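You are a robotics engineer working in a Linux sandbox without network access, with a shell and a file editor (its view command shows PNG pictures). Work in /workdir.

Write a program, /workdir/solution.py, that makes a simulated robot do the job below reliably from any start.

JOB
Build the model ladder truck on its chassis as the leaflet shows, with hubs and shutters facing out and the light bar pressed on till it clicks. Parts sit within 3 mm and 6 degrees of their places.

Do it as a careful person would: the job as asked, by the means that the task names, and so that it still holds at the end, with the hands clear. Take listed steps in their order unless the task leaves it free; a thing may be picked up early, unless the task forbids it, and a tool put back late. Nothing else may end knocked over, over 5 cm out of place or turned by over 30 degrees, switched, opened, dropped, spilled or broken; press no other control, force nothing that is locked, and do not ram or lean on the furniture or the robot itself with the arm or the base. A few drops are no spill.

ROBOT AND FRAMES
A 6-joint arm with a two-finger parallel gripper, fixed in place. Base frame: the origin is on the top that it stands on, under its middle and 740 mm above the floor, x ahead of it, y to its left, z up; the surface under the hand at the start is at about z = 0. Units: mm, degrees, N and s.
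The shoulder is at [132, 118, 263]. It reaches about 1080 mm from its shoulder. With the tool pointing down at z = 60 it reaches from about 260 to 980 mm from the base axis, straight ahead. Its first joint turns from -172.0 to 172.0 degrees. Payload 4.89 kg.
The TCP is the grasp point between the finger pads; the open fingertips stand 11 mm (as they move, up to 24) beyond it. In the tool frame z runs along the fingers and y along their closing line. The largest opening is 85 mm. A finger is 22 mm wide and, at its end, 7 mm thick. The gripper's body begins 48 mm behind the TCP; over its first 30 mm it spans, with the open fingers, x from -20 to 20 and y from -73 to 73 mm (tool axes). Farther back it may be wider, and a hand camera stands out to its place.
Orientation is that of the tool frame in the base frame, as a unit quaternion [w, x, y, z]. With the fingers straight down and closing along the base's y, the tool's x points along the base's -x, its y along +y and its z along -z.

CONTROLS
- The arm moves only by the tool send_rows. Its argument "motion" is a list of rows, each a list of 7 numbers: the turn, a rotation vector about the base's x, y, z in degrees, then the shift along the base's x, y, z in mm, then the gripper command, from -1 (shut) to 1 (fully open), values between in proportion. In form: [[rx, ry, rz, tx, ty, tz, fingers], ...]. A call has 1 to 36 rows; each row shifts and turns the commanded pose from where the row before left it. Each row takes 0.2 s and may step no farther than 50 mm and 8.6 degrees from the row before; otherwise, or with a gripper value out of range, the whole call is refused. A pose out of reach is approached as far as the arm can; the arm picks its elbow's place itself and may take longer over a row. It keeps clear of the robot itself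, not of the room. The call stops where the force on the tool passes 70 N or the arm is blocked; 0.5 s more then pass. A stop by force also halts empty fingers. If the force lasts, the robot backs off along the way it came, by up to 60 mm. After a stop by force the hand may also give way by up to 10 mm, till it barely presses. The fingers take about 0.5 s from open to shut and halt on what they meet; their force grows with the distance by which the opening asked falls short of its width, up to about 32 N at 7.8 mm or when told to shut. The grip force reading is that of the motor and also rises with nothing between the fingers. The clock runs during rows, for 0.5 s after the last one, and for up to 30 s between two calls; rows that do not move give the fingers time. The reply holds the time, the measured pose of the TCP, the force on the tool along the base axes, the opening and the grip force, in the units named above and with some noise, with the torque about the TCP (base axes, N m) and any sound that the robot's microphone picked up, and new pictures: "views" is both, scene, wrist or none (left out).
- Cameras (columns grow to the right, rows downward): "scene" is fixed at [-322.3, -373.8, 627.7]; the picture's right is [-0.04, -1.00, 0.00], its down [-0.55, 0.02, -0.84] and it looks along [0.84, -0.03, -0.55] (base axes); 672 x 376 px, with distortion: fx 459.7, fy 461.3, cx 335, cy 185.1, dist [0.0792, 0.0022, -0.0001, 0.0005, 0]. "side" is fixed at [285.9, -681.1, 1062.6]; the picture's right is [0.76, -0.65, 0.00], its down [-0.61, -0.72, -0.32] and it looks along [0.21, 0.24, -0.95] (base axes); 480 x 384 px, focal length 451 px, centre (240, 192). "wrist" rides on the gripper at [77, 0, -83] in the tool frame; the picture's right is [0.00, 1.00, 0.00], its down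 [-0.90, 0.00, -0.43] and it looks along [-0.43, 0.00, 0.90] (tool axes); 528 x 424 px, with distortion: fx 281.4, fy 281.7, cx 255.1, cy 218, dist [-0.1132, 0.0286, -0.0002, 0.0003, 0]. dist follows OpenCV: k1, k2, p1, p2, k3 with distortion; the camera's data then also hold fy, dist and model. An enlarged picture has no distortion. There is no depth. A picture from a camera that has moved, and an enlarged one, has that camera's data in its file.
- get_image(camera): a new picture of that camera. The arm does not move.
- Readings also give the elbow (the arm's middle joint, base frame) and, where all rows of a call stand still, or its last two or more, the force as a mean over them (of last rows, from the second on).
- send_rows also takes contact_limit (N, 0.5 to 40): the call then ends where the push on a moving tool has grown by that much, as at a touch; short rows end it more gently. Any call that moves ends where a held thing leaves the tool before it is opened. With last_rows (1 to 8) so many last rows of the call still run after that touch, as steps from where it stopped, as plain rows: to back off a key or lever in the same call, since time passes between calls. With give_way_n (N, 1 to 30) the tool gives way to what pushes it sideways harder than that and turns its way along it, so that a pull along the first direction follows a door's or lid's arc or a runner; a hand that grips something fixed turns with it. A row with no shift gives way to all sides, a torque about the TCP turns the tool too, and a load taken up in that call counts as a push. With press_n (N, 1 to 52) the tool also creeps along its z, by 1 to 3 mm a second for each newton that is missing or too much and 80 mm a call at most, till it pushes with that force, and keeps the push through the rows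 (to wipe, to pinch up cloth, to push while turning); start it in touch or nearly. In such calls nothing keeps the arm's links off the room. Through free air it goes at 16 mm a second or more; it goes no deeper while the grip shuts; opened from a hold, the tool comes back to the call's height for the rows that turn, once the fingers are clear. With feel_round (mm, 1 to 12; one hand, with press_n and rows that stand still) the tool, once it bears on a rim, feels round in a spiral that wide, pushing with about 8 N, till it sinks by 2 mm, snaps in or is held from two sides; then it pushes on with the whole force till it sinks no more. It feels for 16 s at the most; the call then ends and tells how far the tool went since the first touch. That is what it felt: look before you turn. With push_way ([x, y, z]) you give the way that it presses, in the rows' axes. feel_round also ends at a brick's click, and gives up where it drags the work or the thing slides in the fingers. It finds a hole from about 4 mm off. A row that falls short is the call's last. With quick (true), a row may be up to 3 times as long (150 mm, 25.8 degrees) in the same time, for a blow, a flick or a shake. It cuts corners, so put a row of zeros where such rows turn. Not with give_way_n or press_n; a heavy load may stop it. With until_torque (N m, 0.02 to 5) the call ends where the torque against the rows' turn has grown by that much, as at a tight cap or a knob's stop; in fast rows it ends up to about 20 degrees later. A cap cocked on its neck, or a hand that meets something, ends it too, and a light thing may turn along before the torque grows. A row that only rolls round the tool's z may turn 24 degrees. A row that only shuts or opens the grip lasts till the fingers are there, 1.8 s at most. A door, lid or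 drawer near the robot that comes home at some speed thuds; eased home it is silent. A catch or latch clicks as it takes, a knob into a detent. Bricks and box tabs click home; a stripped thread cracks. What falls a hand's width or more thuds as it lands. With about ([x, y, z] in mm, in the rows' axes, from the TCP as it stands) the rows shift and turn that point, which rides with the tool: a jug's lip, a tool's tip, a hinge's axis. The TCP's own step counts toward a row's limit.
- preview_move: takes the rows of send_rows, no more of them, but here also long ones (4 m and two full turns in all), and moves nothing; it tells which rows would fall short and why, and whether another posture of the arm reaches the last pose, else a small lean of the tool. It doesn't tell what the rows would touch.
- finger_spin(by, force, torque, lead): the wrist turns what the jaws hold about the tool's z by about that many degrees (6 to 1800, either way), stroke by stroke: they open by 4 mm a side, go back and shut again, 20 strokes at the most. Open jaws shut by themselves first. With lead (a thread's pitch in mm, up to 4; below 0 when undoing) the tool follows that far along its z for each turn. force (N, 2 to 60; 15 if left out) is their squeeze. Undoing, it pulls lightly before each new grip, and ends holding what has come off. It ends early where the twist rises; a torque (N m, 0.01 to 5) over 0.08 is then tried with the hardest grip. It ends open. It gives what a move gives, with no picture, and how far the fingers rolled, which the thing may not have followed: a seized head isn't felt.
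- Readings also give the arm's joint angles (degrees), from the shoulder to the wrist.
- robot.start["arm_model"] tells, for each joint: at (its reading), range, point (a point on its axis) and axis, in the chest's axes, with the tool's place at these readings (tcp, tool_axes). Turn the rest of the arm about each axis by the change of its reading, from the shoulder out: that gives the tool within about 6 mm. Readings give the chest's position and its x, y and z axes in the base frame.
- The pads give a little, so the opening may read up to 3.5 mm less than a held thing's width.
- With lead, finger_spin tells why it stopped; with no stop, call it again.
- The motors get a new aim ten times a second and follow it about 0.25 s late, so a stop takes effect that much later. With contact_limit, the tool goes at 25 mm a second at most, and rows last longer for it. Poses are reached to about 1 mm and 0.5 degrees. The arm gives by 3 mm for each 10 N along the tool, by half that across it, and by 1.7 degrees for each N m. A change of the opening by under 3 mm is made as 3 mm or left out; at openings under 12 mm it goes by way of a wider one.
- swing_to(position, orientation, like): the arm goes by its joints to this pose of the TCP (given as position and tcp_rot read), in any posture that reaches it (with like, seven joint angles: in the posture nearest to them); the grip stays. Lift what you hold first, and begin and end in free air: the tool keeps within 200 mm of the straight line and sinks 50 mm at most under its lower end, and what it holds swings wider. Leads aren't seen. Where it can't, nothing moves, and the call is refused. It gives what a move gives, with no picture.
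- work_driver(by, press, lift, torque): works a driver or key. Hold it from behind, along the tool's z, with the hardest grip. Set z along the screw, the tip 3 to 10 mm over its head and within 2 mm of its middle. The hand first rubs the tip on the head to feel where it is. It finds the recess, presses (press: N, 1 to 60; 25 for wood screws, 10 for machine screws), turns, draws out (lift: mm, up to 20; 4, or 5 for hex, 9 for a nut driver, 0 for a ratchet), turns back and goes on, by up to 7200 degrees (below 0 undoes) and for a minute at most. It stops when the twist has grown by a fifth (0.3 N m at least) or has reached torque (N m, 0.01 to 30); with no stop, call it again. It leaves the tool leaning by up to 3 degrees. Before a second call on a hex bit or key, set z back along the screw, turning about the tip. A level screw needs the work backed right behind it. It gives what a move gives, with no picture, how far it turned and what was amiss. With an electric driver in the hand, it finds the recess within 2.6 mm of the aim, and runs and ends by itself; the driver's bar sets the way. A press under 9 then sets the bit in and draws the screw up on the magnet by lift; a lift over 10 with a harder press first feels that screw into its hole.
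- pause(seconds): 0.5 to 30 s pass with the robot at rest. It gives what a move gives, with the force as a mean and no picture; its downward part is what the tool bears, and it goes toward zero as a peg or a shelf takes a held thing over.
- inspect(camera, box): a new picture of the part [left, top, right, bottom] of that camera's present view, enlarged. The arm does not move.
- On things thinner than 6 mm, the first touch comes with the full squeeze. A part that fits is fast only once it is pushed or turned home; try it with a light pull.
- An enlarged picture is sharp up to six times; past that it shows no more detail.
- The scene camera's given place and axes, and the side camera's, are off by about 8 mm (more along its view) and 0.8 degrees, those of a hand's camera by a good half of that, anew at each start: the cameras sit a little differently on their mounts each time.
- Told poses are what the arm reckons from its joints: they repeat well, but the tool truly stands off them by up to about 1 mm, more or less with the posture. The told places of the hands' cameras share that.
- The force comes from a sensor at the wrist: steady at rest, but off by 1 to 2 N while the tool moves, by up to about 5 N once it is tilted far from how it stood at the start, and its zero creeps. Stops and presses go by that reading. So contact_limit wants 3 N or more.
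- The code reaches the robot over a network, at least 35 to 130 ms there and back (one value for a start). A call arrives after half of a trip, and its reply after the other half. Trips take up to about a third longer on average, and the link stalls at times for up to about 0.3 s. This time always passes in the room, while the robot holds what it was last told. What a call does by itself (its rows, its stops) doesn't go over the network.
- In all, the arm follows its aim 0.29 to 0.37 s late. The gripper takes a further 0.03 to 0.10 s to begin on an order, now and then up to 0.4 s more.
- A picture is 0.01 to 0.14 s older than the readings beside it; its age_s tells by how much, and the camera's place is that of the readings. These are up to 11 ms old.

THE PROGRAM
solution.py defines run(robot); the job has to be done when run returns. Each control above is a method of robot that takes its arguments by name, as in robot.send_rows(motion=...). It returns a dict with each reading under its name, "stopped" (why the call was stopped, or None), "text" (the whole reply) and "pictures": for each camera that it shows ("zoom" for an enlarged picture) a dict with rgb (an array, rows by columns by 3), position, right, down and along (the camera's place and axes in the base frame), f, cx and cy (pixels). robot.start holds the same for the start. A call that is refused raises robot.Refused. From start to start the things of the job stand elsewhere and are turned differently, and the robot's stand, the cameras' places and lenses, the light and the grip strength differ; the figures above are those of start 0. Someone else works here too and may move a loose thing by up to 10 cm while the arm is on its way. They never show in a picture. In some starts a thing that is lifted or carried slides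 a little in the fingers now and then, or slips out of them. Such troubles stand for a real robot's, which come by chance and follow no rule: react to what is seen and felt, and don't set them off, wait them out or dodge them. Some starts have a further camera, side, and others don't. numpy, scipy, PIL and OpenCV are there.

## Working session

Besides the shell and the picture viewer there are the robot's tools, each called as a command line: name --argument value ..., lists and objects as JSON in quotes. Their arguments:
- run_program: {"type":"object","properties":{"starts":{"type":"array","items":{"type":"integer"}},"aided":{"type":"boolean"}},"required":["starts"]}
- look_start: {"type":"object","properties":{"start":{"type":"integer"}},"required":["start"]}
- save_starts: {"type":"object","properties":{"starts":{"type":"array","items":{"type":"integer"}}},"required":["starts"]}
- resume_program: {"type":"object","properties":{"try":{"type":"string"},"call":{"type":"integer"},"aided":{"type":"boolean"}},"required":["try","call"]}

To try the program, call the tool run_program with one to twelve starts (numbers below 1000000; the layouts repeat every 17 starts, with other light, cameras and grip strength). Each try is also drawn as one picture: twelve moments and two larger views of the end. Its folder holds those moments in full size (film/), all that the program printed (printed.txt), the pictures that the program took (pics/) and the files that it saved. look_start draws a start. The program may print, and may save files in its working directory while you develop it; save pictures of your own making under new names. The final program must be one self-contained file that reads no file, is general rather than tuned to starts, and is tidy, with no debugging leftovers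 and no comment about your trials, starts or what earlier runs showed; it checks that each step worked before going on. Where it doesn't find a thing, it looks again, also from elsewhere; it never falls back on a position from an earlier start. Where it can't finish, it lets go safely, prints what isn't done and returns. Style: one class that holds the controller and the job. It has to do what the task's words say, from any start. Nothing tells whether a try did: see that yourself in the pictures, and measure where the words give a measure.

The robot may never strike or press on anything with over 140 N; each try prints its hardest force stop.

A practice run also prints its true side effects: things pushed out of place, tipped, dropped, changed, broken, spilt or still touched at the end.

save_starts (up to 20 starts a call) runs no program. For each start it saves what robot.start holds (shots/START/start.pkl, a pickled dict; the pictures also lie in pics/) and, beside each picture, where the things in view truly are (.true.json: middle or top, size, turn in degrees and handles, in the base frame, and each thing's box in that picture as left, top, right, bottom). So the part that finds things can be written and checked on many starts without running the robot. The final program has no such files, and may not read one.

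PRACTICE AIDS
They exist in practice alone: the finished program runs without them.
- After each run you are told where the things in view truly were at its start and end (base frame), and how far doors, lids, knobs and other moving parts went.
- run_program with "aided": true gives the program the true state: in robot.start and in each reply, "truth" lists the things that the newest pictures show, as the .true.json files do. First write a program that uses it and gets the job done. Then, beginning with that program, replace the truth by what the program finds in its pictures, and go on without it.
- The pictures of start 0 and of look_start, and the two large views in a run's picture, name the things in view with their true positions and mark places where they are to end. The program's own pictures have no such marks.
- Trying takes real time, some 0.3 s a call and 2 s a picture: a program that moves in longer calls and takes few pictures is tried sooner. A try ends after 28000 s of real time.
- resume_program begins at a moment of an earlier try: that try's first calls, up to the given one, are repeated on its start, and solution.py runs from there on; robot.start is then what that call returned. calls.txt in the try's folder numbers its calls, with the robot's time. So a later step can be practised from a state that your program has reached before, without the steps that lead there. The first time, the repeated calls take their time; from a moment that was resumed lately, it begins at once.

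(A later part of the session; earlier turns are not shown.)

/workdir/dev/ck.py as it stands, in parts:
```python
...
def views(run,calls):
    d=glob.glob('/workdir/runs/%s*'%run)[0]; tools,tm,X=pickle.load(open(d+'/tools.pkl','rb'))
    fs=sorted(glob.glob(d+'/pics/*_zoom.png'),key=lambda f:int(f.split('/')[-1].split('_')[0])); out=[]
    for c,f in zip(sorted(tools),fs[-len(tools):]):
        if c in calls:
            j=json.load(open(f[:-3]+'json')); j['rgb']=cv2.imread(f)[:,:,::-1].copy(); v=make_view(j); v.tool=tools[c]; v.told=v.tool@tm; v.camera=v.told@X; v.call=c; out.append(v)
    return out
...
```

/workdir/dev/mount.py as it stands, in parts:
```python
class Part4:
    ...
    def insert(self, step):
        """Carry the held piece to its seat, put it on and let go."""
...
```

```bash
cd /workdir && cat dev/detect.py
```

```text
from fit import *


# ---------------------------------------------------------------- finding parts

CELL, LEVEL, DIRECTIONS = 2.0, 3.0, 8
GROUND_LEVELS, PART_LEVELS = 44, 30


def ramp(value, low, high):
    return np.clip((value - low) / (high - low), 0, 1)


def colour_likeness(rgb):
    """How well each pixel passes for each of the kit's colours."""
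    r, g, b = np.moveaxis(np.log(rgb.astype(np.float32) + 6), -1, 0)
    redder, bluer, value = r - g, b - g, rgb.max(-1).astype(np.float32)
    red = ramp(redder + bluer, 0.08, 0.3) * ramp(redder, 0.1, 0.3)
    blue = ramp(bluer - redder, 0.4, 0.6)
    warm = ramp(-bluer, 0.17, 0.33) * ramp(redder, -0.12, 0) * (1 - red)
    green = ramp(-redder - bluer, 0.12, 0.28) * (1 - warm)
    plain = np.clip(1 - red - blue - warm - green, 0, 1)
    likeness = {BLACK: np.maximum(plain * ramp(value, 160, 85), green * ramp(value, 50, 30)),
                SILVER: plain * ramp(value, 60, 150), WHITE: plain * ramp(value, 70, 170),
                RED: red, BLUE: blue, YELLOW: warm, TAN: warm, GREY: plain * ramp(value, 260, 200),
                CHROME: ramp(value, 65, 115)}
    return np.stack([likeness[k] for k in range(COLOURS)], -1)


def colour_agreement(views, model, T, others=()):
    """The share of the model's visible surface that has its colour in the views, and a weight for that surface."""
    agreeing = area = 0.0
    for view in views:
        eye, size = view.camera[:3, 3], scale(view, apply(T, model.middle))
        corners = project(view, apply(T, model.corners))[0]
        low, high = np.maximum(corners.min(0), 1), np.minimum(corners.max(0), view.size - 2)
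        pitch = max(1, round(np.sqrt(np.prod(np.sort(model.high - model.low)[1:])) * size / 26))
        low = np.ceil(low / pitch) * pitch
        if np.any(high <= low):
            continue
        pixels = np.mgrid[low[0]:high[0]:pitch, low[1]:high[1]:pitch].reshape(2, -1).T
        rays = sight(view, pixels)
        distance, face = cast(model, T, eye, rays)
        shows = distance < cast_all([*view.blockers, *others], eye, rays)
        if not shows.any():
            continue
        colour, upward = model.colour[face[shows]], model.normals[face[shows]] @ T[2, :3]
        likeness = colour_likeness(sample(view.rgb, pixels[shows]))
        own = likeness[np.arange(len(colour)), colour]
        mirrors = np.isin(colour, (SILVER, WHITE)) & (upward < 0.7)
        own = np.where(mirrors, np.maximum(own, 0.7 * (1 - likeness[:, RED]) * (1 - likeness[:, BLUE])), own)
        agreeing, area = agreeing + own.sum() * pitch ** 2 / size, area + len(own) * pitch ** 2 / size
    return agreeing / max(area, 1e-6), area


def plan_layer(views, origin, cells):
    """Colours and edge directions of what lies in one level plane, averaged over the views."""
    total = np.zeros((cells[1], cells[0], COLOURS + DIRECTIONS), np.float32)
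    count = np.full(total.shape[:2], 0.3, np.float32)
    angles = np.arange(DIRECTIONS, dtype=np.float32) * np.float32(2 * np.pi / DIRECTIONS)
    for view in views:
        corners = on_level(view, np.array([(0, 0), (1, 0), (0, 1), (1, 1)]) * view.size, origin[2, 3])
        corners = apply(inverse(origin), corners)[:, :2] / CELL
        low, high = np.maximum(corners.min(0), 0).astype(int), np.minimum(corners.max(0), cells).astype(int)
        if np.any(high - low < 4):
            continue
        grid = np.mgrid[low[0]:high[0], low[1]:high[1], :1][..., 0].T * CELL
        pixels = project(view, apply(origin, grid))[0].astype(np.float32)
        if not hasattr(view, "soft"):
            view.soft = cv2.GaussianBlur(view.rgb, (0, 0), 0.35 * CELL * scale(view, apply(origin, grid.mean((0, 1)))))
        rgb = cv2.remap(view.soft, pixels, None, cv2.INTER_LINEAR, borderMode=cv2.BORDER_REPLICATE)
        tone = np.sqrt(rgb.astype(np.float32) + 8) * 16
        gx, gy = (cv2.Sobel(tone, -1, dx, 1 - dx, scale=1 / 8) for dx in (1, 0))
        along, cross, power = (np.sum(t, 2, keepdims=True) for t in (gx * gx - gy * gy, 2 * gx * gy, gx * gx + gy * gy))
        edges = np.maximum(along * np.cos(angles) + cross * np.sin(angles), 0) / (power + 14.0 ** 2)
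        seen = inside(view, pixels, 3)
        window = np.s_[low[1]:high[1], low[0]:high[0]]
        total[window] += np.concatenate([colour_likeness(rgb), edges ** 2], 2) * seen[..., None]
        count[window] += seen
    return np.moveaxis(total * (255 / count[..., None]), 2, 0).astype(np.uint8)


def make_plan(views, frame, low, high, supports):
    """A stack of level plans over a rectangle of the frame; 'supports' are the boxes that things can lie on."""
    margin = 160.0
    origin = frame @ pose((*np.subtract(low, margin), -MAT_SIZE[2]))
    cells = ((np.subtract(high, low) + 2 * margin) / CELL).astype(int)
    first = int(margin / CELL)
    spots = np.mgrid[first:cells[0] - first:2, first:cells[1] - first:2].reshape(2, -1).T
    points = apply(origin, np.c_[spots * CELL, np.zeros(len(spots))])
    heights = np.zeros((2, len(spots)))
    for support, (height, rim) in itertools.product(supports, zip(heights, (-15, 25))):
        over = np.all(np.abs((points - support[0]) @ support[2:4].T) < support[1, :2] + rim, 1)
        height[over] = np.maximum(height[over], support[0, 2] + support[1, 2] - origin[2, 3])
    either = heights[0] != heights[1]
    spots, ground = np.vstack([spots, spots[either]]), np.round(np.r_[heights[0], heights[1, either]] / LEVEL).astype(int)
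    levels = GROUND_LEVELS + PART_LEVELS
    return Record(views=views, frame=frame, origin=origin, cells=cells, spots=spots, ground=ground, filled=np.zeros(levels, bool),
                  layers=np.zeros((levels, COLOURS + DIRECTIONS, cells[1], cells[0]), np.uint8))


def resting(model, face):
    """The model's pose when it lies on a level plane, turned by 'face', with its middle over the origin."""
    middle = face @ model.middle
    return pose((-middle[0], -middle[1], -(model.corners @ face[2]).min()), face)


def settled(part, T, height):
    """T as the part comes to rest on a level plane, rolling downhill from how it stands."""
    spokes, up = part.model.middle - part.model.corners, T[2, :3]
    steps = 0.03 * np.vstack([np.zeros(3), directions(300)])
    for _ in range(80):
        options = unit(up + steps)
        up = options[(spokes @ options.T).max(0).argmin()]
    face = max(FACES, key=lambda f: f[2] @ up)[2]
    level = nudged(T, np.r_[turn_between(T[:3, :3] @ (face if face @ up > 0.995 else up), -DOWNWARD), 0, 0, 0])
    level = shifted(level, apply(T, part.model.middle) - apply(level, part.model.middle))
    return raised(level, height - apply(level, part.model.corners)[:, 2].min())


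def laid_flat(part, T, height):
    """T set squarely down on the level plane that it nearly lies on, or None."""
    level = settled(part, T, height)
    rise = apply(T, part.model.middle)[2] - apply(level, part.model.middle)[2]
    squarely = np.abs(level[2, :3]).max() > 0.9999
    return level if squarely and abs(rise) < 1.5 and apart(T, level)[1] < 70 / part.model.radius + 1 else None


def top_pattern(model, T):
    """Points to test for a model seen from above: on its surface, just beside it and on its edges."""
    eye, random = np.array([0.0, 0.0, 4000.0]), np.random.default_rng(0)
    xy = np.arange(-model.radius - 8, model.radius + 8, 1.0)
    grid = np.stack([*np.meshgrid(xy, xy), np.zeros((len(xy),) * 2)], -1)
    rays = unit(grid.reshape(-1, 3) - eye)
    distance, face = (a.reshape(grid.shape[:2]) for a in cast(model, T, eye, rays))
    grid[..., 2] = np.where(face >= 0, eye[2] + np.minimum(distance, 1e5) * rays[:, 2].reshape(face.shape), 0)
    away, nearest = ndimage.distance_transform_edt(face < 0, return_indices=True)
    grid[..., 2], colour = grid[..., 2][tuple(nearest)], model.colour[face[tuple(nearest)]]
    share = np.where(face >= 0, np.bincount(colour[face >= 0])[colour] ** -0.5, 0).ravel()
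    on = random.choice(share.size, 70, p=share / share.sum())
    beside = random.choice(np.flatnonzero((away > 2.5) & (away < 6)), 40)
    above = Record(camera=pose(eye, np.diag([1.0, -1.0, -1.0])), f=16000.0, centre=np.full(2, 800.0),
                   size=np.full(2, 1600), blockers=[])
    edges = visible_edges(above, model, T, 3)
    on_edge = random.choice(len(edges.local), 140)
    grid, colour = grid.reshape(-1, 3), colour.ravel()
    wire = apply(T, wireframe(model))
    wire = wire[np.argsort(wire[:, 2])]
    under = wire[np.unique(np.round(wire[:, :2] / max(4.0, model.radius / 7)), axis=0, return_index=True)[1]]
    return Record(pose=T, under=under, points=np.vstack([grid[on], grid[beside], apply(T, edges.local[on_edge])]),
                  colour=np.r_[colour[on], colour[beside]], normal=-heading(edges.normal[on_edge].T),
                  weight=np.r_[np.full(70, 0.45 / 70), np.full(40, -0.25 / 40), np.full(140, 0.8 / 140)] / 255)


def pattern_scores(plan, pattern, spots, ground, yaw, stride):
    """How well a pattern, thinned out by 'stride', agrees with the plan at each spot."""
    direction = np.round((pattern.normal + yaw) * DIRECTIONS / 180).astype(int) % DIRECTIONS
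    channel = np.r_[pattern.colour, COLOURS + direction][::stride]
    x, y, z = np.round(pattern.points[::stride] @ turn("z", yaw).T / [CELL, CELL, LEVEL]).astype(int).T
    z = np.minimum(z, PART_LEVELS - 1)
    for level in np.unique(np.unique(ground)[:, None] + np.unique(z)):
        if not plan.filled[level]:
            plan.layers[level] = plan_layer(plan.views, raised(plan.origin, level * LEVEL), plan.cells)
            plan.filled[level] = True
    a, b, c, _ = plan.layers.strides
    index = (ground * a + spots[:, 1] * c + spots[:, 0])[:, None] + (z * a + channel * b + y * c + x)
    return plan.layers.ravel().take(index, mode="clip").astype(np.float32) @ pattern.weight[::stride].astype(np.float32)


def yaw_step(model):
    return np.clip(np.degrees(5.0 / model.radius), 3.0, 10.0)


def refined(plan, pattern, spot, ground, yaws):
    """The best score of a pattern close to a spot, and its pose there."""
    spots = spot + np.mgrid[-3:4, -3:4].reshape(2, -1).T
    scores = np.array([pattern_scores(plan, pattern, spots, np.full(len(spots), ground), yaw, 1) for yaw in yaws])
    i, j = np.unravel_index(scores.argmax(), scores.shape)
    return scores[i, j], plan.origin @ pose((*spots[j] * CELL, ground * LEVEL), turn("z", yaws[i])) @ pattern.pose


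def search_upright(plan, part, known, count):
    """The likeliest poses of a part that stands upright, outside the known pieces."""
    model = part.model
    pattern, step = top_pattern(model, resting(model, np.eye(3))), yaw_step(model)
    yaws = np.arange(0, 360, step)
    coarse = np.array([pattern_scores(plan, pattern, plan.spots, plan.ground, yaw, 2) for yaw in yaws])
    best, found, kept = coarse.max(0), [], []
    middles = apply(plan.origin, np.c_[plan.spots * CELL, plan.ground * LEVEL + apply(pattern.pose, model.middle)[2]])
    for block in (b for p in known for b in moved(p.pose, p.kind.bulk)):
        best[np.all(np.abs((middles - block[0]) @ block[2:].T) < block[1] + 4, 1)] = -1
    for _ in range(8 * count):
        k = best.argmax()
        best[(np.abs(plan.spots - plan.spots[k]).max(1) <= 3) & (plan.ground == plan.ground[k])] = -1
        turns = yaws[coarse[:, k].argmax()] + np.add.outer(np.arange(4) * 90, np.arange(-3, 4) * step / 3).ravel()
        found.append(refined(plan, pattern, plan.spots[k], plan.ground[k], turns))
    for _, place in sorted(found, key=lambda entry: -entry[0]):
        if all(np.linalg.norm(apply(place, model.middle) - apply(other, model.middle)) > 8 for other in kept):
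            kept.append(place)
    return kept[:count]


def relief_of(plan, known):
    """The height of the mat and the known pieces over the plan's cells: as it is, and with its rims worn off."""
    solids = [apply(inverse(plan.origin) @ p.pose, s.corners) for p in known for s in p.kind.model.solids]
    solids.append(apply(inverse(plan.origin) @ plan.frame, box(*MAT_SIZE[:2] / 2, (-MAT_SIZE[2], 0), 0).corners))
    relief = np.zeros(plan.cells[::-1], np.float32)
    for corners in sorted(solids, key=lambda c: c[:, 2].max()):
        outline = cv2.convexHull(np.round(corners[:, :2] / CELL).astype(np.int32))
        cv2.fillConvexPoly(relief, outline, float(corners[:, 2].max()))
    return relief, cv2.erode(relief, np.ones((5, 5)))


def fallen_scores(plan, pattern, spots, reliefs, step):
    """For each spot, the best score of a pattern that is lowered on to the reliefs, with its ground and yaw."""
    best = np.full((3, len(spots)), -1.0)
    for yaw, relief in itertools.product(np.arange(0, 360, step), reliefs):
        x, y, _ = np.round(pattern.under @ turn("z", yaw).T / CELL).astype(int).T
        heights = relief.ravel().take((spots @ [1, plan.cells[0]])[:, None] + y * plan.cells[0] + x, mode="clip")
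        ground = np.round((heights - pattern.under[:, 2]).max(1) / LEVEL).astype(int).clip(0, GROUND_LEVELS - 1)
        score = pattern_scores(plan, pattern, spots, ground, yaw, 2)
        best = np.where(score > best[0], [score, ground, np.full(len(spots), yaw)], best)
    return best


def search_fallen(plan, part, known, count):
    """The likeliest poses of a part that may lie any way up, on or against the known pieces."""
    model, step, reliefs = part.model, yaw_step(part.model), relief_of(plan, known)
    slanted = [cv2.Rodrigues(turn_between(up, -DOWNWARD))[0] for up in directions(170)]
    faces = [R for R in distinct([*part.faces, *slanted], part.alike) if np.ptp(model.corners @ R[2]) < 125]
    patterns = [top_pattern(model, resting(model, R)) for R in faces]
    spots = np.unique(plan.spots, axis=0)
    promise = np.max([fallen_scores(plan, p, spots, reliefs[1:], 1.5 * step)[0] for p in patterns[:len(part.faces)]], 0)
    promise_map = np.zeros(plan.cells, np.float32)
    promise_map[tuple(spots.T)] = promise
    spots = spots[np.argsort(-cv2.dilate(promise_map, np.ones((5, 5)))[tuple(spots.T)] - 0.3 * promise)[:350]]
    found, kept = [], []
    for rank, pattern in enumerate(patterns):
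        score, ground, yaw = fallen_scores(plan, pattern, spots, reliefs, step)
        for _ in range(3):
            k = score.argmax()
            value, place = refined(plan, pattern, spots[k], int(ground[k]), yaw[k] + np.arange(-2, 3) * step / 2.5)
            found.append((value + 0.05 * (rank < len(part.faces)), place))
            score[np.abs(spots - spots[k]).max(1) < 8] = -1
    for _, place in sorted(found, key=lambda entry: -entry[0]):
        middle = apply(place, model.middle)
        if sum(np.linalg.norm(middle - apply(other, model.middle)) < 15 for other in kept) < count / 3:
            kept.append(place)
    return kept[:count]


def alike_apart(part, A, B, distance, angle):
    """Whether two poses of a part differ, in whichever of its alike turns."""
    middle = pose(part.model.middle)
    return all(exceeds(A @ middle, B @ T @ middle, distance, angle) for T in part.alike)


def appraise(views, model, T, doubt, tolerances, others=(), expected=None):
    """Fit the model and rate it by its edges and colours; 'evidence' serves to compare poses."""
    result = fit(views, model, T, doubt, tolerances, others, expected)
    result.colour, area = colour_agreement(views, model, result.pose, others)
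    result.rating = result.support * result.colour
    result.evidence = result.count * (result.support - 0.4) - area * (1 - result.colour) / 20
    return result


def best_variant(views, part, variants, first, doubt, tolerances, others=()):
    """The best of a fitted pose and the poses that it is easily mistaken for; 'lead' is by how much."""
    results = [first] + [appraise(views, part.model, first.pose @ T, doubt, tolerances, others) for T in variants]
    best = max(results, key=lambda r: r.evidence)
    rivals = [r.evidence for r in results if alike_apart(part, r.pose, best.pose, 4, 20)]
    best.lead = best.evidence - max(rivals, default=-np.inf)
    return best


def views_of(views, point, count):
    """The views that show a point nearest to their middle."""
    off = [np.abs(project(v, point)[0] / v.size - 0.5).max() for v in views]
    return [views[k] for k in np.argsort(off)[:count] if off[k] < 0.55]


def detect(plan, part, known, barred, fallen):
    """Rated poses of a part in the plan, the best first, that keep out of the known pieces and barred boxes."""
    taken = np.concatenate([barred, *[moved(p.pose, p.kind.bulk) for p in known if not fallen or p.name != "cab shell"]])
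    others, results = [(p.kind.model, p.pose) for p in known], []
    doubt, tolerances = (spread(12, 10, 5, 6), (4, 2.5, 1.5, 1.0, 0.8)) if fallen else (spread(4, 4, 4, 3), (2.5, 1.5, 0.8))
    for T in search_fallen(plan, part, known, 45) if fallen else search_upright(plan, part, known, 5):
        views = views_of(plan.views, apply(T, part.model.middle), 5 if fallen else 4)
        result = appraise(views, part.model, T, doubt, tolerances, others)
        if result.support > 0.5 and not fallen:
            result = best_variant(views, part, part.mistakes, result, doubt, tolerances, others)
        if clearance(moved(result.pose, part.bulk), taken) > (-5 if fallen else -3):
            results.append(result)
    kept = []
    for result in sorted(results, key=lambda r: -r.rating):
        if all(alike_apart(part, result.pose, other.pose, 5, 20) for other in kept):
            kept.append(result)
    return kept


def on_level(view, pixels, height):
    """Where the rays through pixels meet a level plane."""
    rays, eye = sight(view, pixels), view.camera[:3, 3]
    return eye + rays * ((height - eye[2]) / np.minimum(rays[..., 2:], -1e-3))


def is_green(rgb):
    r, g, b = np.moveaxis(rgb.astype(np.float32) + 5, -1, 0)
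    return (g * g > 1.22 * r * b) & (g > np.maximum(r, b))


def find_mat(views, height, cell):
    """Pose of the green mat's top, with x along its length, or None."""
    count = int(3000 / cell)
    plan = np.zeros((count, count), np.uint8)
    for view in views:
        green = cv2.morphologyEx(is_green(cv2.GaussianBlur(view.rgb, (0, 0), 1)).astype(np.uint8),
                                 cv2.MORPH_OPEN, np.ones((3, 3)))
        points = on_level(view, np.argwhere(green)[:, ::-1], height)[:, :2]
        cells = (points[np.linalg.norm(points, axis=1) < 1400] / cell + count / 2).astype(int)
        plan[cells[:, 1], cells[:, 0]] = 1
    plan = cv2.morphologyEx(plan, cv2.MORPH_CLOSE, np.ones((3, 3)))
    plan = cv2.morphologyEx(plan, cv2.MORPH_OPEN, np.ones((3, 3)))
    labels = cv2.connectedComponents(cv2.dilate(plan, np.ones((int(120 / cell),) * 2)))[1] * plan
    if not labels.any():
        return None
    cells = np.argwhere(labels == np.bincount(labels[labels > 0]).argmax())[:, ::-1]
    middle, size, angle = cv2.minAreaRect(((cells + 0.5 - count / 2) * cell).astype(np.float32))
    angle += 90 * (size[1] > size[0])
    angle += 180 * (abs(wrapped(angle - heading(middle))) > 90)
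    return pose((*middle, height), turn("z", angle))
```

```bash
cd /workdir && ls runs/026_start0/pics | awk -F_ '$1>=234' | head -8; ls runs/026_start0/film; ls runs/026_start0 runs/026_start0/ck; cat dev/debug.py; cat dev/show.py
```

```text
234_zoom.json
234_zoom.png
239_zoom.json
239_zoom.png
246_zoom.json
246_zoom.png
248_zoom.json
248_zoom.png
00_0s.png
01_22s.png
02_40s.png
03_92s.png
04_116s.png
05_149s.png
06_176s.png
07_224s.png
08_284s.png
09_354s.png
10_423s.png
11_521s.png
runs/026_start0:
calls.txt
ck
film
film.png
fits
log.txt
pics
printed.txt
solution.py
stock_269.pkl
stock_341.pkl
stock_411.pkl
stock_496.pkl
tools.pkl

runs/026_start0/ck:
141.pkl
184.pkl
224.pkl
87.pkl
from grasp import *
import os, time, pickle, traceback
np.set_printoptions(precision=2, suppress=True, linewidth=200)
DEBUG = Record(pictures=0, calls=0, tools={})
def log(*a):
    with open('log.txt', 'a') as f: print(DEBUG.calls, *[np.round(x, 2) if isinstance(x, (float, np.floating)) else x for x in a], file=f)
def off(A, B):
    """A in B's frame"""
    d = difference(inverse(B) @ A, np.eye(4)); return np.r_[d[3:], np.degrees(d[:3])]
def rated(r): return 'r%.2f s%.2f c%.2f n%d' % (r.rating, r.support, r.colour, r.count) + (' lead %.0f' % r.lead if hasattr(r, 'lead') else '')
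def snap(tag, views, model, T, others=()):
    os.makedirs('fits', exist_ok=True); ims = []
    for v in views:
        im = v.rgb[:, :, ::-1].copy()
        for u in project(v, apply(T, visible_edges(v, model, T, 4, others).local))[0]:
            x, y = np.round(u).astype(int); im[y, x] = (255, 0, 255)
        ims.append(im)
    h = max(i.shape[0] for i in ims)
    DEBUG.pictures += 1
    cv2.imwrite('fits/%04d_%s.jpg' % (DEBUG.calls, tag.replace(' ', '_')), np.hstack([np.pad(i, ((0, h - i.shape[0]), (0, 0), (0, 0))) for i in ims]), [1, 88])
class Spy:
    def __init__(s, robot): s.r = robot; s.start = robot.start; s.Refused = robot.Refused
    def __getattr__(s, n):
        def call(**k):
            r = getattr(s.r, n)(**k); DEBUG.calls += 1
            if r.get('stopped') and 'as much as was asked' not in r['stopped']: log('   stopped:', r['stopped'])
            for l in r['text'].split('\n'):
                if n not in ('inspect', 'preview_move') and not l.startswith(('t:', 'position', 'tcp_rot', 'ft_', 'wrist_t', 'opening', 'grasp_f', 'joint', 'elbow', 'chest', 'stopped', 'mean force', 'stops so far')): log('   >>', l[:200])
            return r
        return call
def checkpoint(b, step):
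    st = dict(target=b.target, tool=b.tool, grip=b.grip, told_mount=b.told_mount, mount_error=b.mount_error, mat=b.mat, refused=b.refused, room=b.room,
              pieces=[(p.name, p.pose, -1 if p is b.chassis else None if not p.step else [s is p.step for s in STEPS].index(True)) for p in b.pieces], lens=b.lens)
    os.makedirs('ck', exist_ok=True); pickle.dump(st, open('ck/%d.pkl' % DEBUG.calls, 'wb')); log('=====', step.name)
def dump(tag, b, views, *more):
    if DEBUG.calls < 100: return
    vs = [Record(rgb=v.rgb, f=v.f, centre=v.centre, size=v.size, camera=v.camera, told=v.told, blockers=v.blockers) for v in views]
    pickle.dump(dict(views=vs, mat=b.mat, room=b.room, more=more, pieces=[(p.name, p.pose, bool(p.step), p.fallen) for p in b.pieces]), open('%s_%d.pkl' % (tag, DEBUG.calls), 'wb'))
def dev_run(robot):
    import traceback
    if RESUME:
        st = pickle.loads(RESUME[1]); DEBUG.calls = RESUME[0]
        b = TruckBuilder.__new__(TruckBuilder); b.robot = Spy(robot); b.note(robot.start if 'tcp_rot' in robot.start else b.robot.r.pause(seconds=0.5))
        ps = st.pop('pieces'); vars(b).update(st); b.held = None; b.shunned = []; b.heard = ''; b.pieces = [new_piece(n, T) for n, T, _ in ps]; b.chassis = b.pieces[0]
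        for p, (_, _, k) in zip(b.pieces, ps): p.step = None if k is None else Record(place=np.eye(4)) if k < 0 else STEPS[k]
    else: b = TruckBuilder(robot)
    t = time.time()
    try: b.work()
    except Exception: log('CRASH', traceback.format_exc()[-900:])
    log('END real %.0f s' % (time.time() - t))
RESUME = None
"""show.py height cols files... -> /tmp/m.png"""
import cv2,numpy as np,sys
h=int(sys.argv[1]); w=int(sys.argv[2]); ims=[cv2.imread(f) for f in sys.argv[3:]]
ims=[cv2.resize(i,None,fx=h/i.shape[0],fy=h/i.shape[0],interpolation=cv2.INTER_AREA if h<i.shape[0] else cv2.INTER_CUBIC) for i in ims]
rows=[np.hstack(ims[k:k+w]) for k in range(0,len(ims),w)]; W=max(r.shape[1] for r in rows)
cv2.imwrite('/tmp/m.png',np.vstack([np.pad(r,((0,0),(0,W-r.shape[1]),(0,0))) for r in rows]))
```

```bash
cd /workdir/runs/026_start0 && python ../../dev/show.py 280 3 pics/234_zoom.png pics/239_zoom.png pics/246_zoom.png pics/248_zoom.png film/07_224s.png film/10_423s.png; sed -n 234,246p calls.txt; grep -n -A16 'wheel' ../../dev/kit.py | sed -n 1,50p
```

```text
234 307.7 s inspect
235 308.7 s send_rows
236 311.2 s send_rows
237 312.4 s send_rows
238 313.5 s send_rows
239 314.9 s send_rows
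240 316.2 s send_rows
241 317.7 s send_rows
242 319.9 s send_rows
243 319.9 s preview_move
244 323.1 s send_rows
245 323.1 s inspect
246 323.2 s preview_move
69:def wheel_kind():
70-    axle = pose((0, 0, 14), turn("x", 90))
71-    model = shape(lathe([(12.7, -6.5), (14, -5.2), (14, 5.2), (12.7, 6.5)], BLACK, axle, 32),
72-                  lathe([(9, 6.5), (9, 6.6)], CHROME, axle), lathe([(3.8, 6.6), (3.8, 7)], CHROME, axle))
73-    return kind(model, [(14, 6.5, (0, 28))], [("x", 14, 5.2, (9, 19))],
74-                about("y", *range(15, 360, 15), point=np.array([0, 0, 14])),
75-                mistakes=about("z", 180), way=np.array([0.0, 1.0, 0.0]), entry=10.0)
76-
77-
78-def cradle_kind():
79-    walls = [(17.3, (7.2 * k, 12.15 * k), (0, 5.8)) for k in SIDES]
80-    walls += [((12.3 * k, 17.3 * k), 12.15, (0, 5.8)) for k in SIDES]
81-    return kind(shape(*[box(*e, TAN) for e in walls]), [(17.3, 12.15, (0, 5.8))], alike=about("z", 180))
82-
83-
84-def bumper_kind():
85-    outline = [(9, -29), (9, 29), (-4, 29), (-9, 23), (-9, -23), (-4, -29)]
--
201:KIT = {"chassis": chassis_kind(), "cradle": cradle_kind(), "wheel": wheel_kind(), "bumper": bumper_kind(),
202-       "cab floor": floor_kind(), "bell": bell_kind(), "cab shell": shell_kind(), "cab roof": roof_kind(),
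203-       "pump house": house_kind(), "tank": tank_kind(), "locker": locker_kind(), "deck": deck_kind(),
204-       "ladder rest": rest_kind(), "pivot": pivot_kind(), "lower ladder": lower_ladder_kind(),
205-       "light bar": bar_kind(), "upper ladder": upper_ladder_kind()}
206:KIT["cradled wheel"] = kind(shape(*KIT["wheel"].model.solids, *KIT["cradle"].model.solids), [(17.3, 12.15, (0, 28))],
207-                            mistakes=about("z", 180))
208-
209-# The leaflet's steps in their order: the part, its place and turn on the chassis, and the part that bears it.
210-STEPS = [Record(name=name, place=pose(at, turn("z", yaw)), host=host) for name, at, yaw, host in [
211:    ("wheel", (FRONT_AXLE, -24, 15), 0, None), ("wheel", (REAR_AXLE, -24, 15), 0, None),
212:    ("wheel", (FRONT_AXLE, 24, 15), 180, None), ("wheel", (REAR_AXLE, 24, 15), 180, None),
213-    ("bumper", (-112, 0, 30), 0, None), ("cab floor", (-72, 0, 44), 0, None),
214-    ("bell", (-112, -20, 42), 0, "bumper"), ("cab shell", (-72, 0, 47), 0, "cab floor"),
215-    ("cab roof", (-72, 0, 81), 0, "cab shell"), ("pump house", (-24, 0, 44), 0, None), ("tank", (52, 0, 44), 0, None),
216-    ("locker", (52, 22.3, 44), 180, None), ("locker", (52, -22.3, 44), 0, None), ("deck", (52, 0, 72), 0, "tank"),
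217-    ("ladder rest", (-24, 0, 80), 0, "pump house"), ("pivot", (84, 0, 81), 0, "deck"),
218-    ("lower ladder", (11.8, 0, 99), 0, None), ("light bar", (-91, 0, 92.3), 0, "cab roof"),
219-    ("upper ladder", (11.8, 0, 101), 0, "lower ladder")]]
220-
221-# Parts are searched for in this order, so that the plain ones cannot be mistaken for the small ones.
222-SEARCH_ORDER = ["deck", "cab roof", "pump house", "tank", "locker", "cab shell", "cab floor", "lower ladder",
223:                "upper ladder", "pivot", "wheel", "bumper", "light bar", "bell", "ladder rest"]
224-
225-MAT_SIZE = np.array([760.0, 330.0, 9.0])
```

View /tmp/m.png

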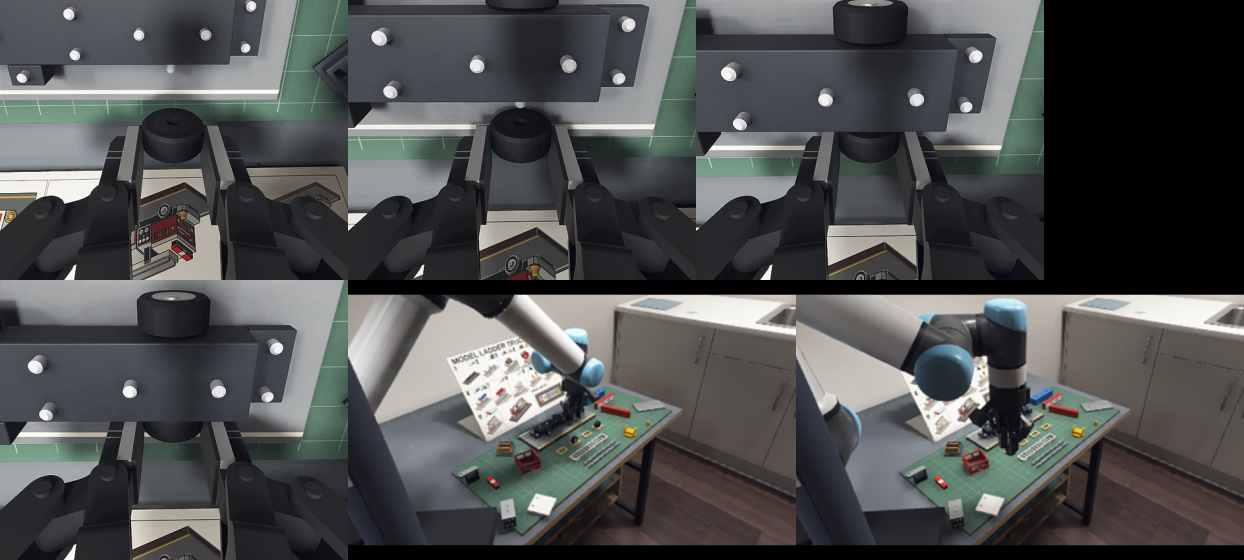

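```bash
cd /workdir && cat dev/ck.py dev/rr.py; sed -n 1,227p dev/grasp.py
```

```text
"""offline helpers: builder from a checkpoint, views of a run"""
import sys,pickle,time,glob,json; sys.path.insert(0,'/workdir')
from solution import *
def builder(run,call):
    st=pickle.load(open(glob.glob('/workdir/runs/%s*/ck/%d.pkl'%(run,call))[0],'rb'))
    b=TruckBuilder.__new__(TruckBuilder); ps=st.pop('pieces'); vars(b).update(st); b.held=None; b.shunned=[]; b.pieces=[new_piece(n,T) for n,T,_ in ps]; b.chassis=b.pieces[0]
    for p,(_,_,k) in zip(b.pieces,ps): p.step=None if k is None else Record(place=np.eye(4)) if k<0 else STEPS[k]
    return b
def views(run,calls):
    d=glob.glob('/workdir/runs/%s*'%run)[0]; tools,tm,X=pickle.load(open(d+'/tools.pkl','rb'))
    fs=sorted(glob.glob(d+'/pics/*_zoom.png'),key=lambda f:int(f.split('/')[-1].split('_')[0])); out=[]
    for c,f in zip(sorted(tools),fs[-len(tools):]):
        if c in calls:
            j=json.load(open(f[:-3]+'json')); j['rgb']=cv2.imread(f)[:,:,::-1].copy(); v=make_view(j); v.tool=tools[c]; v.told=v.tool@tm; v.camera=v.told@X; v.call=c; out.append(v)
    return out
def draw(view,model,T,others=(),spacing=4):
    im=view.rgb[:,:,::-1].copy()
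    for u in project(view,apply(T,visible_edges(view,model,T,spacing,others).local))[0]:
        x,y=np.round(u).astype(int); im[y,x]=(255,0,255)
    return im
"""load a run's pictures: views[call]"""
import sys,json,glob,re; sys.path.insert(0,'/workdir/dev')
from dd import *
def pic(f):
    j=json.load(open(f[:-3]+'json')); j['rgb']=cv2.imread(f)[:,:,::-1].copy(); return j
def load(run,X=np.eye(4),calls=None):
    d=glob.glob('/workdir/runs/%s*'%run)[0]
    n=[int(l.split()[0]) for l in open(d+'/calls.txt') if 'inspect' in l]; fs=sorted(glob.glob(d+'/pics/*_zoom.png'),key=lambda f:int(f.split('/')[-1].split('_')[0]))
    n=n[-len(fs):]
    mount=pose((77,0,-83)); w=make_view(pic(d+'/pics/000_wrist.png')); out={}
    for c,f in zip(n,fs):
        if calls is None or c in calls: v=make_view(pic(f)); v.camera=v.told@X; out[c]=v
    return out
from detect import *


# ---------------------------------------------------------------- choosing grips

PAD_WIDTH, PAD_LENGTH = 22.0, 37.0
STEEPEST_LEAN, REGRIP_COST = 52.0, 3.0
FINGER_PLAY = (7.0, 4.5, 2.5)


def grips_on(hold, middle):
    """Tool poses that pinch a pair of faces, each with a cost for small contact and a long lever."""
    closing, u, v = np.roll(np.eye(3), -hold.axis, 0)
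    centre = hold.patch.mean(1)
    half = np.abs([u, v]) @ np.ptp(hold.patch, axis=1) / 2
    a, b = np.meshgrid(*[np.linspace(-h, h, int(4 * h) + 1)[1::2] for h in half])
    points = a.reshape(-1, 1) * u + b.reshape(-1, 1) * v
    reach = tip_reach(np.ptp(hold.patch[hold.axis]))
    offsets = [k * s for s in (0, 3, 6, 9, 13, 20, 30, 40, 50, 60) for k in SIDES][1:]
    for angle, offset in itertools.product(np.radians(np.arange(0, 360, 10)), offsets):
        along = np.cos(angle) * u + np.sin(angle) * v
        aside = np.cross(closing, along)
        strip = points[np.abs(points @ aside - offset) < PAD_WIDTH / 2]
        if not len(strip):
            continue
        deep = strip @ along
        for depth in (3.5, 4.8, 6.2, 8, 10.5, 13, 16, 20, 25):
            tip = deep.min() - 0.5 + depth
            touched = strip[(deep < tip) & (deep > tip - PAD_LENGTH)]
            if len(touched) < min(60, 0.7 * len(points)) or tip > deep.max() + 5:
                continue
            lever = np.linalg.norm((centre + touched.mean(0) - middle) * [1, 1, 0.4])
            cost = 130 / max(len(touched), 20) + lever / 14 + abs(touched.mean(0) @ aside - offset) / 10
            for k in SIDES:
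                yield pose(centre + offset * aside + (tip - reach) * along, np.c_[k * aside, k * closing, along]), cost


def grips_of(part):
    """All the ways to hold a kind of part in which the hand meets it only with its pads."""
    if not hasattr(part, "grips"):
        columns = []
        for hold in part.holds:
            poses, cost = (np.array(c) for c in zip(*grips_on(hold, part.model.middle)))
            width = np.ptp(hold.patch[hold.axis])
            free = clearance(moved(poses, hand_bulk(width + 0.8, width + 0.8)), part.bulk, 1.0) > 0.3
            columns.append((poses[free], cost[free], np.full(free.sum(), width)))
        poses, cost, width = (np.concatenate(c) for c in zip(*columns))
        part.grips = Record(pose=poses, cost=cost, width=width)
    return part.grips


def hand_costs(tools, widths, site, plays, least):
    """Cost of standing the hand at each pose (inf where it does not fit) and the opening to use there."""
    lean = np.degrees(np.arccos(np.clip(-tools[:, 2, 2], -1, 1)))
    cost, opening = np.full(len(tools), np.inf), widths.copy()
    usable = np.flatnonzero(lean < STEEPEST_LEAN)
    usable = usable[reachable(tools[usable]) & reachable(raised(tools[usable], 55.0))]
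    for width in np.unique(widths[usable]):
        index = usable[widths[usable] == width]
        index = index[clearance(moved(tools[index], hand_bulk(width, width + 2 * plays[0])), site.ground, 1.0) > 0.7]
        for rank, play in enumerate(plays):
            wide = min(width + 2 * play, FULL_OPENING)
            gap = clearance(moved(tools[index], hand_bulk(width, wide)), site.things, 8.0)
            crowding = np.where(gap > least, 2 / (np.maximum(gap, 0) + 0.6) + 0.5 * rank, np.inf)
            better = crowding < cost[index]
            cost[index[better]], opening[index[better]] = crowding[better], wide
            index = index[gap < 8.0]
    for tried in site.shunned:
        same = (np.abs(tools[:, :3, 1] @ tried[:3, 1]) > 0.95) & (tools[:, :3, 2] @ tried[:3, 2] > 0.99)
        cost += 1.5 * (same & (np.linalg.norm(tools[:, :3, 3] - tried[:3, 3], axis=1) < 8))
    return cost + (lean / 22) ** 2 + cramped(tools, site.refused), opening


def stand_costs(grips, wanted, places, *surroundings):
    """hand_costs for the wanted grips with the part at each of several places; shape (places, grips)."""
    cost, opening = np.full((2, len(places), len(grips.pose)), np.inf)
    index = np.flatnonzero(wanted)
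    tools = (np.array(places)[:, None] @ grips.pose[index]).reshape(-1, 4, 4)
    found = hand_costs(tools, np.tile(grips.width[index], len(places)), *surroundings)
    cost[:, index], opening[:, index] = (f.reshape(len(places), -1) for f in found)
    return cost, opening


def spare_places(part, face, site, near):
    """For each of twelve yaws, a roomy place on the mat where the part could lie on the given face."""
    mat = site.mat
    x, y = np.mgrid[-340:341:20, -120:121:20].reshape(2, -1)
    spots = np.array([mat @ pose((a, b, 0)) for a, b in zip(x, y)])
    spots = spots[np.abs(np.linalg.norm(spots[:, :3, 3] - BASE_AXIS, axis=1) - 580) < 260]
    detour = np.linalg.norm(spots[:, :3, 3] - near, axis=1)
    places = []
    for yaw in range(0, 360, 30):
        options = spots @ pose(rotation=turn("z", yaw)) @ resting(part.model, face)
        extent = np.ptp(part.model.corners @ (inverse(mat) @ options[0])[:2, :3].T, axis=0) / 2
        on_mat = np.all(np.abs(apply(inverse(mat), spots[:, :3, 3])[:, :2]) + extent < MAT_SIZE[:2] / 2 - 12, 1)
        gap = clearance(moved(options, part.bulk), site.things, 32.0)
        score = np.where(on_mat & (gap > 6), gap - detour / 40, -np.inf)
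        if np.isfinite(score.max()):
            places.append(options[score.argmax()])
    return places


def releases(part, place):
    """Poses from which a part that is let go settles into a place, each with a cost."""
    corners, middle = apply(place, part.model.corners), apply(place, part.model.middle)
    floor = corners[:, 2].min()
    options = [(place, 0.0), (raised(place, 4.0), 4.0)]
    for axis in (k * a for a in place[:3, :3].T if abs(a[2]) < 0.1 for k in SIDES):
        foot = np.max((corners[corners[:, 2] < floor + 2] - middle) @ np.cross(axis, [0, 0, 1]))
        tipping = np.degrees(np.arctan2(foot, middle[2] - floor))
        for angle in (a for a in (15, 30, 45, 60) if a < tipping - 9):
            tilted = about(axis, angle, point=middle)[0] @ place
            tilted = raised(tilted, floor - apply(tilted, part.model.corners)[:, 2].min())
            fall = apply(tilted, part.model.middle)[2] - middle[2]
            options += [(raised(tilted, drop), 3 + angle / 20 + fall / 3 + drop) for drop in (0.0, 3.0, 6.0)]
    return options


def release_costs(part, grips, spent, places, values, site, slack):
    """For each grip, what was spent on it plus the cost of letting go at a valued place, and the pose for that."""
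    options = [(T, cost + value) for place, value in zip(places, values) for T, cost in releases(part, place)]
    least, best = np.full(len(spent), np.inf), np.zeros((len(spent), 4, 4))
    for T, price in sorted(options, key=lambda option: option[1]):
        wanted = spent + price < np.minimum(least, least.min() + slack)
        if wanted.any():
            cost = spent + price + stand_costs(grips, wanted, [T], site, FINGER_PLAY[:1], 2.0)[0][0]
            best[cost < least], least = T, np.minimum(cost, least)
    return least, best


def place_values(part, grips, direct, places, site):
    """The cost of getting a part from each spare place to its seat, by further regrips if need be."""
    size, ups = part.model.high - part.model.low, np.array(places)[:, 2, :3]
    slender = np.array([size[k] / np.delete(size, k).min() for k in np.abs(ups).argmax(1)]) / 4
    at_spare = stand_costs(grips, np.ones(len(direct), bool), places, site, FINGER_PLAY[:1], 2.0)[0]
    regrip, onward = 0.5 * grips.cost + REGRIP_COST, direct
    for hop in range(3):
        values = slender + np.min(at_spare + onward, axis=1)
        onward = np.minimum(onward, regrip + np.min(at_spare + values[:, None], axis=0))
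        if hop == 0 and ups[:, 2].min() < 0.9:
            k = values.argmin()
            onward = np.minimum(onward, release_costs(part, grips, regrip, [places[k]], [values[k]], site, np.inf)[0])
    return values


def plan_move(part, T, seat, site):
    """How to take a part lying at T, and where to: to its seat or, for a new grip, to a spare place."""
    grips = grips_of(part)
    everything = np.ones(len(grips.pose), bool)
    seats = [raised(seat @ A, part.let_go) for A in part.alike]
    direct = grips.cost + stand_costs(grips, everything, seats, site, [3.5], 0.4)[0].min(0)
    lying = np.array([T @ A for A in part.alike])
    at_start, opening = stand_costs(grips, everything, lying, site, FINGER_PLAY, 1.2)
    taking, turns = at_start.min(0), at_start.argmin(0)
    k = np.argmin(taking + direct)
    cost, spare = taking[k] + direct[k], None
    for faces, good_enough in ((FACES[:1], direct.min() + REGRIP_COST + 4), (part.faces, 25.0)):
        if cost > good_enough and np.isfinite(taking.min()):
            places = [P for face in faces for P in spare_places(part, face, site, T[:3, 3])]
            values = place_values(part, grips, direct, places, site) if places else []
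            total, poses = release_costs(part, grips, taking + 0.5 * grips.cost + REGRIP_COST, places, values, site, -2)
            if total.min() < cost:
                k, cost, spare = total.argmin(), total.min(), poses[total.argmin()]
    if not np.isfinite(cost):
        return None
    return Record(tool=lying[turns[k]] @ grips.pose[k], grip=grips.pose[k], width=grips.width[k],
                  span=grips.width[k], opening=opening[turns[k], k], spare=spare, square=True, cost=cost)


def squared_in_jaws(part, T, points, tool, tip):
    """The pose that the jaws turn a part to and its width there, or None unless they meet two holding faces."""
    local = apply(inverse(tool), points)
    pinched = local[(np.abs(local[:, 0]) < PAD_WIDTH / 2 - 1) & (local[:, 2] < tip - 3)]
    if not len(pinched):
        return None
    ends, held, options = pinched[pinched[:, 1].argsort()[[0, -1]]], inverse(tool) @ T, []
    for hold, A in itertools.product(part.holds, part.alike):
        axis = (held @ A)[:3, hold.axis]
        axis, width = axis * np.sign(axis[1]), np.ptp(hold.patch[hold.axis])
        if axis[1] > 0.6 and (ends[1] - ends[0]) @ axis > width - 1.5:
            options.append((axis, width))
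    if not options:
        return None
    axis, width = max(options, key=lambda option: option[0][1])
    R = cv2.Rodrigues(turn_between(axis, np.array([0.0, 1.0, 0.0])))[0]
    turned = (pinched - pinched.mean(0)) @ R[1]
    middle = pinched.mean(0) * [1, 0, 1] - [0, (turned.min() + turned.max()) / 2, 0]
    return Record(pose=tool @ pose(middle - R @ pinched.mean(0), R) @ held, width=width)


def rough_grips(model, T, points):
    """Tool poses from all sides that straddle a part near its middle, each with the width it spans and a cost."""
    size = model.high - model.low
    shifts = (0, 15, -15) if size.max() > 100 else (0,)
    leans, tilts = (0, 15, -15, 30, -30, 40, -40, 50, -50), (0, 10, -10, 20, -20, 30, -30)
    for yaw, lean, tilt, shift in itertools.product(range(0, 360, 10), leans, tilts, shifts):
        R = turn("z", yaw) @ turn("x", tilt) @ turn("y", lean) @ DOWN
        spot = apply(T, model.middle) + shift * T[:3, size.argmax()]
        if reachable(pose(spot - 30 * R[:, 2], R)):
            local = (points - spot) @ R
            strip = local[np.abs(local[:, 0]) < PAD_WIDTH / 2]
            surface = strip[np.abs(strip[:, 0]) < 3.5, 2].min(initial=0.0)
            for depth in (2.5, 5, 8, 12, 17, 23) if len(strip) > 20 else ():
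                tip = max(surface, strip[:, 2].min()) + depth
                across = strip[strip[:, 2] < tip, 1]
                width = np.ceil(np.ptp(across) / 2) * 2
                if width < FULL_OPENING - 5 and tip < strip[:, 2].max() + 4:
                    place = spot + R @ [0, (across.min() + across.max()) / 2, tip - tip_reach(width)]
                    yield pose(place, R), width, 18 / depth + abs(shift) / 15 + abs(tilt) / 8 + width / 10


def plan_snatch(part, T, site):
    """A rough grip on a part that offers no square one; the part may turn as the jaws shut."""
    points = apply(T, filling(part.model))
    options = list(rough_grips(part.model, T, points))
    if not options:
        return None
    tools, widths, price = (np.array(column) for column in zip(*options))
    cost, opening = hand_costs(tools, widths, site, FINGER_PLAY, 0.6)
    cost += price
    for k in np.argsort(cost)[:np.isfinite(cost).sum()]:
        turned = squared_in_jaws(part, T, points, tools[k], tip_reach(widths[k]))
        hand = moved(tools[k], hand_bulk(opening[k], opening[k]))
        if turned is not None and clearance(hand, moved(T, part.bulk), 1.0) > 0.5:
            return Record(tool=tools[k], grip=inverse(turned.pose) @ tools[k], width=turned.width, span=widths[k],
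                          opening=opening[k], spare=None, square=False, cost=cost[k])
    return None
```

```bash
cd /workdir && python - <<'E'
import sys; sys.path.insert(0,'dev')
from ck import *
vs=views('026_start0',[234,245,248,251,341,496]+list(range(490,497)))
print([v.call for v in vs])
for v in vs: cv2.imwrite('/tmp/v%d.png'%v.call,v.rgb[:,:,::-1])
E
python dev/show.py 300 3 /tmp/v234.png /tmp/v245.png /tmp/v248.png; sed -n 1,139p dev/arm.py | grep -n -A32 "^def tip_reach"
```

```text
[234, 245, 248, 251, 341, 490, 493, 496]
13:def tip_reach(opening):
14-    """How far the fingertips stand beyond the TCP."""
15-    return np.interp(opening, [0, 14, 30, 44, 58, 70, 85], [24.2, 24.4, 23.6, 22.1, 19.6, 16.3, 11.1])
16-
17-
18-def wrist_of(T):
19-    """The wrist's place, from the first joint's axis, for one tool pose or a stack of them."""
20-    return T[..., :3, 3] - TOOL_LENGTH * T[..., :3, 2] - BASE_AXIS
21-
22-
23-def cramped(T, refused):
24-    """A cost for having the wrist near the robot's body; inf near a pose that the arm has refused."""
25-    wrist = wrist_of(T)
26-    cost = (np.maximum(340 - np.hypot(wrist[..., 0], wrist[..., 1]), 0) / 50) ** 2
27-    for other in refused:
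28-        cost = np.where(np.linalg.norm(wrist - wrist_of(other), axis=-1) < 35, np.inf, cost)
29-    return cost
30-
31-
32-def posture(T):
33-    """Reach to spare (mm), first and last joint angle (degrees) for one tool pose or a stack of them."""
34-    z, wrist = T[..., :3, 2], wrist_of(T)
35-    radius = np.hypot(wrist[..., 0], wrist[..., 1])
36-    swing = np.arctan2(wrist[..., 1], wrist[..., 0]) - np.arcsin(ARM_OFFSET / np.maximum(radius, ARM_OFFSET))
37-    forward = np.stack([np.cos(swing), np.sin(swing), np.zeros_like(swing)], -1)
38-    link = unit(np.cross(z, np.cross([0, 0, 1], forward)))
39-    joint = wrist - WRIST_LINK * link
40-    out = np.sum(joint * forward, -1)
41-    spare = np.minimum(ARM_LENGTH - np.hypot(out, joint[..., 2] - SHOULDER_HEIGHT), out - 70)
42-    roll = np.arctan2(np.sum(np.cross(-link, T[..., :3, 0]) * z, -1), np.sum(-link * T[..., :3, 0], -1))
43-    return spare, np.degrees(swing), np.degrees(roll)
44-
45-
```

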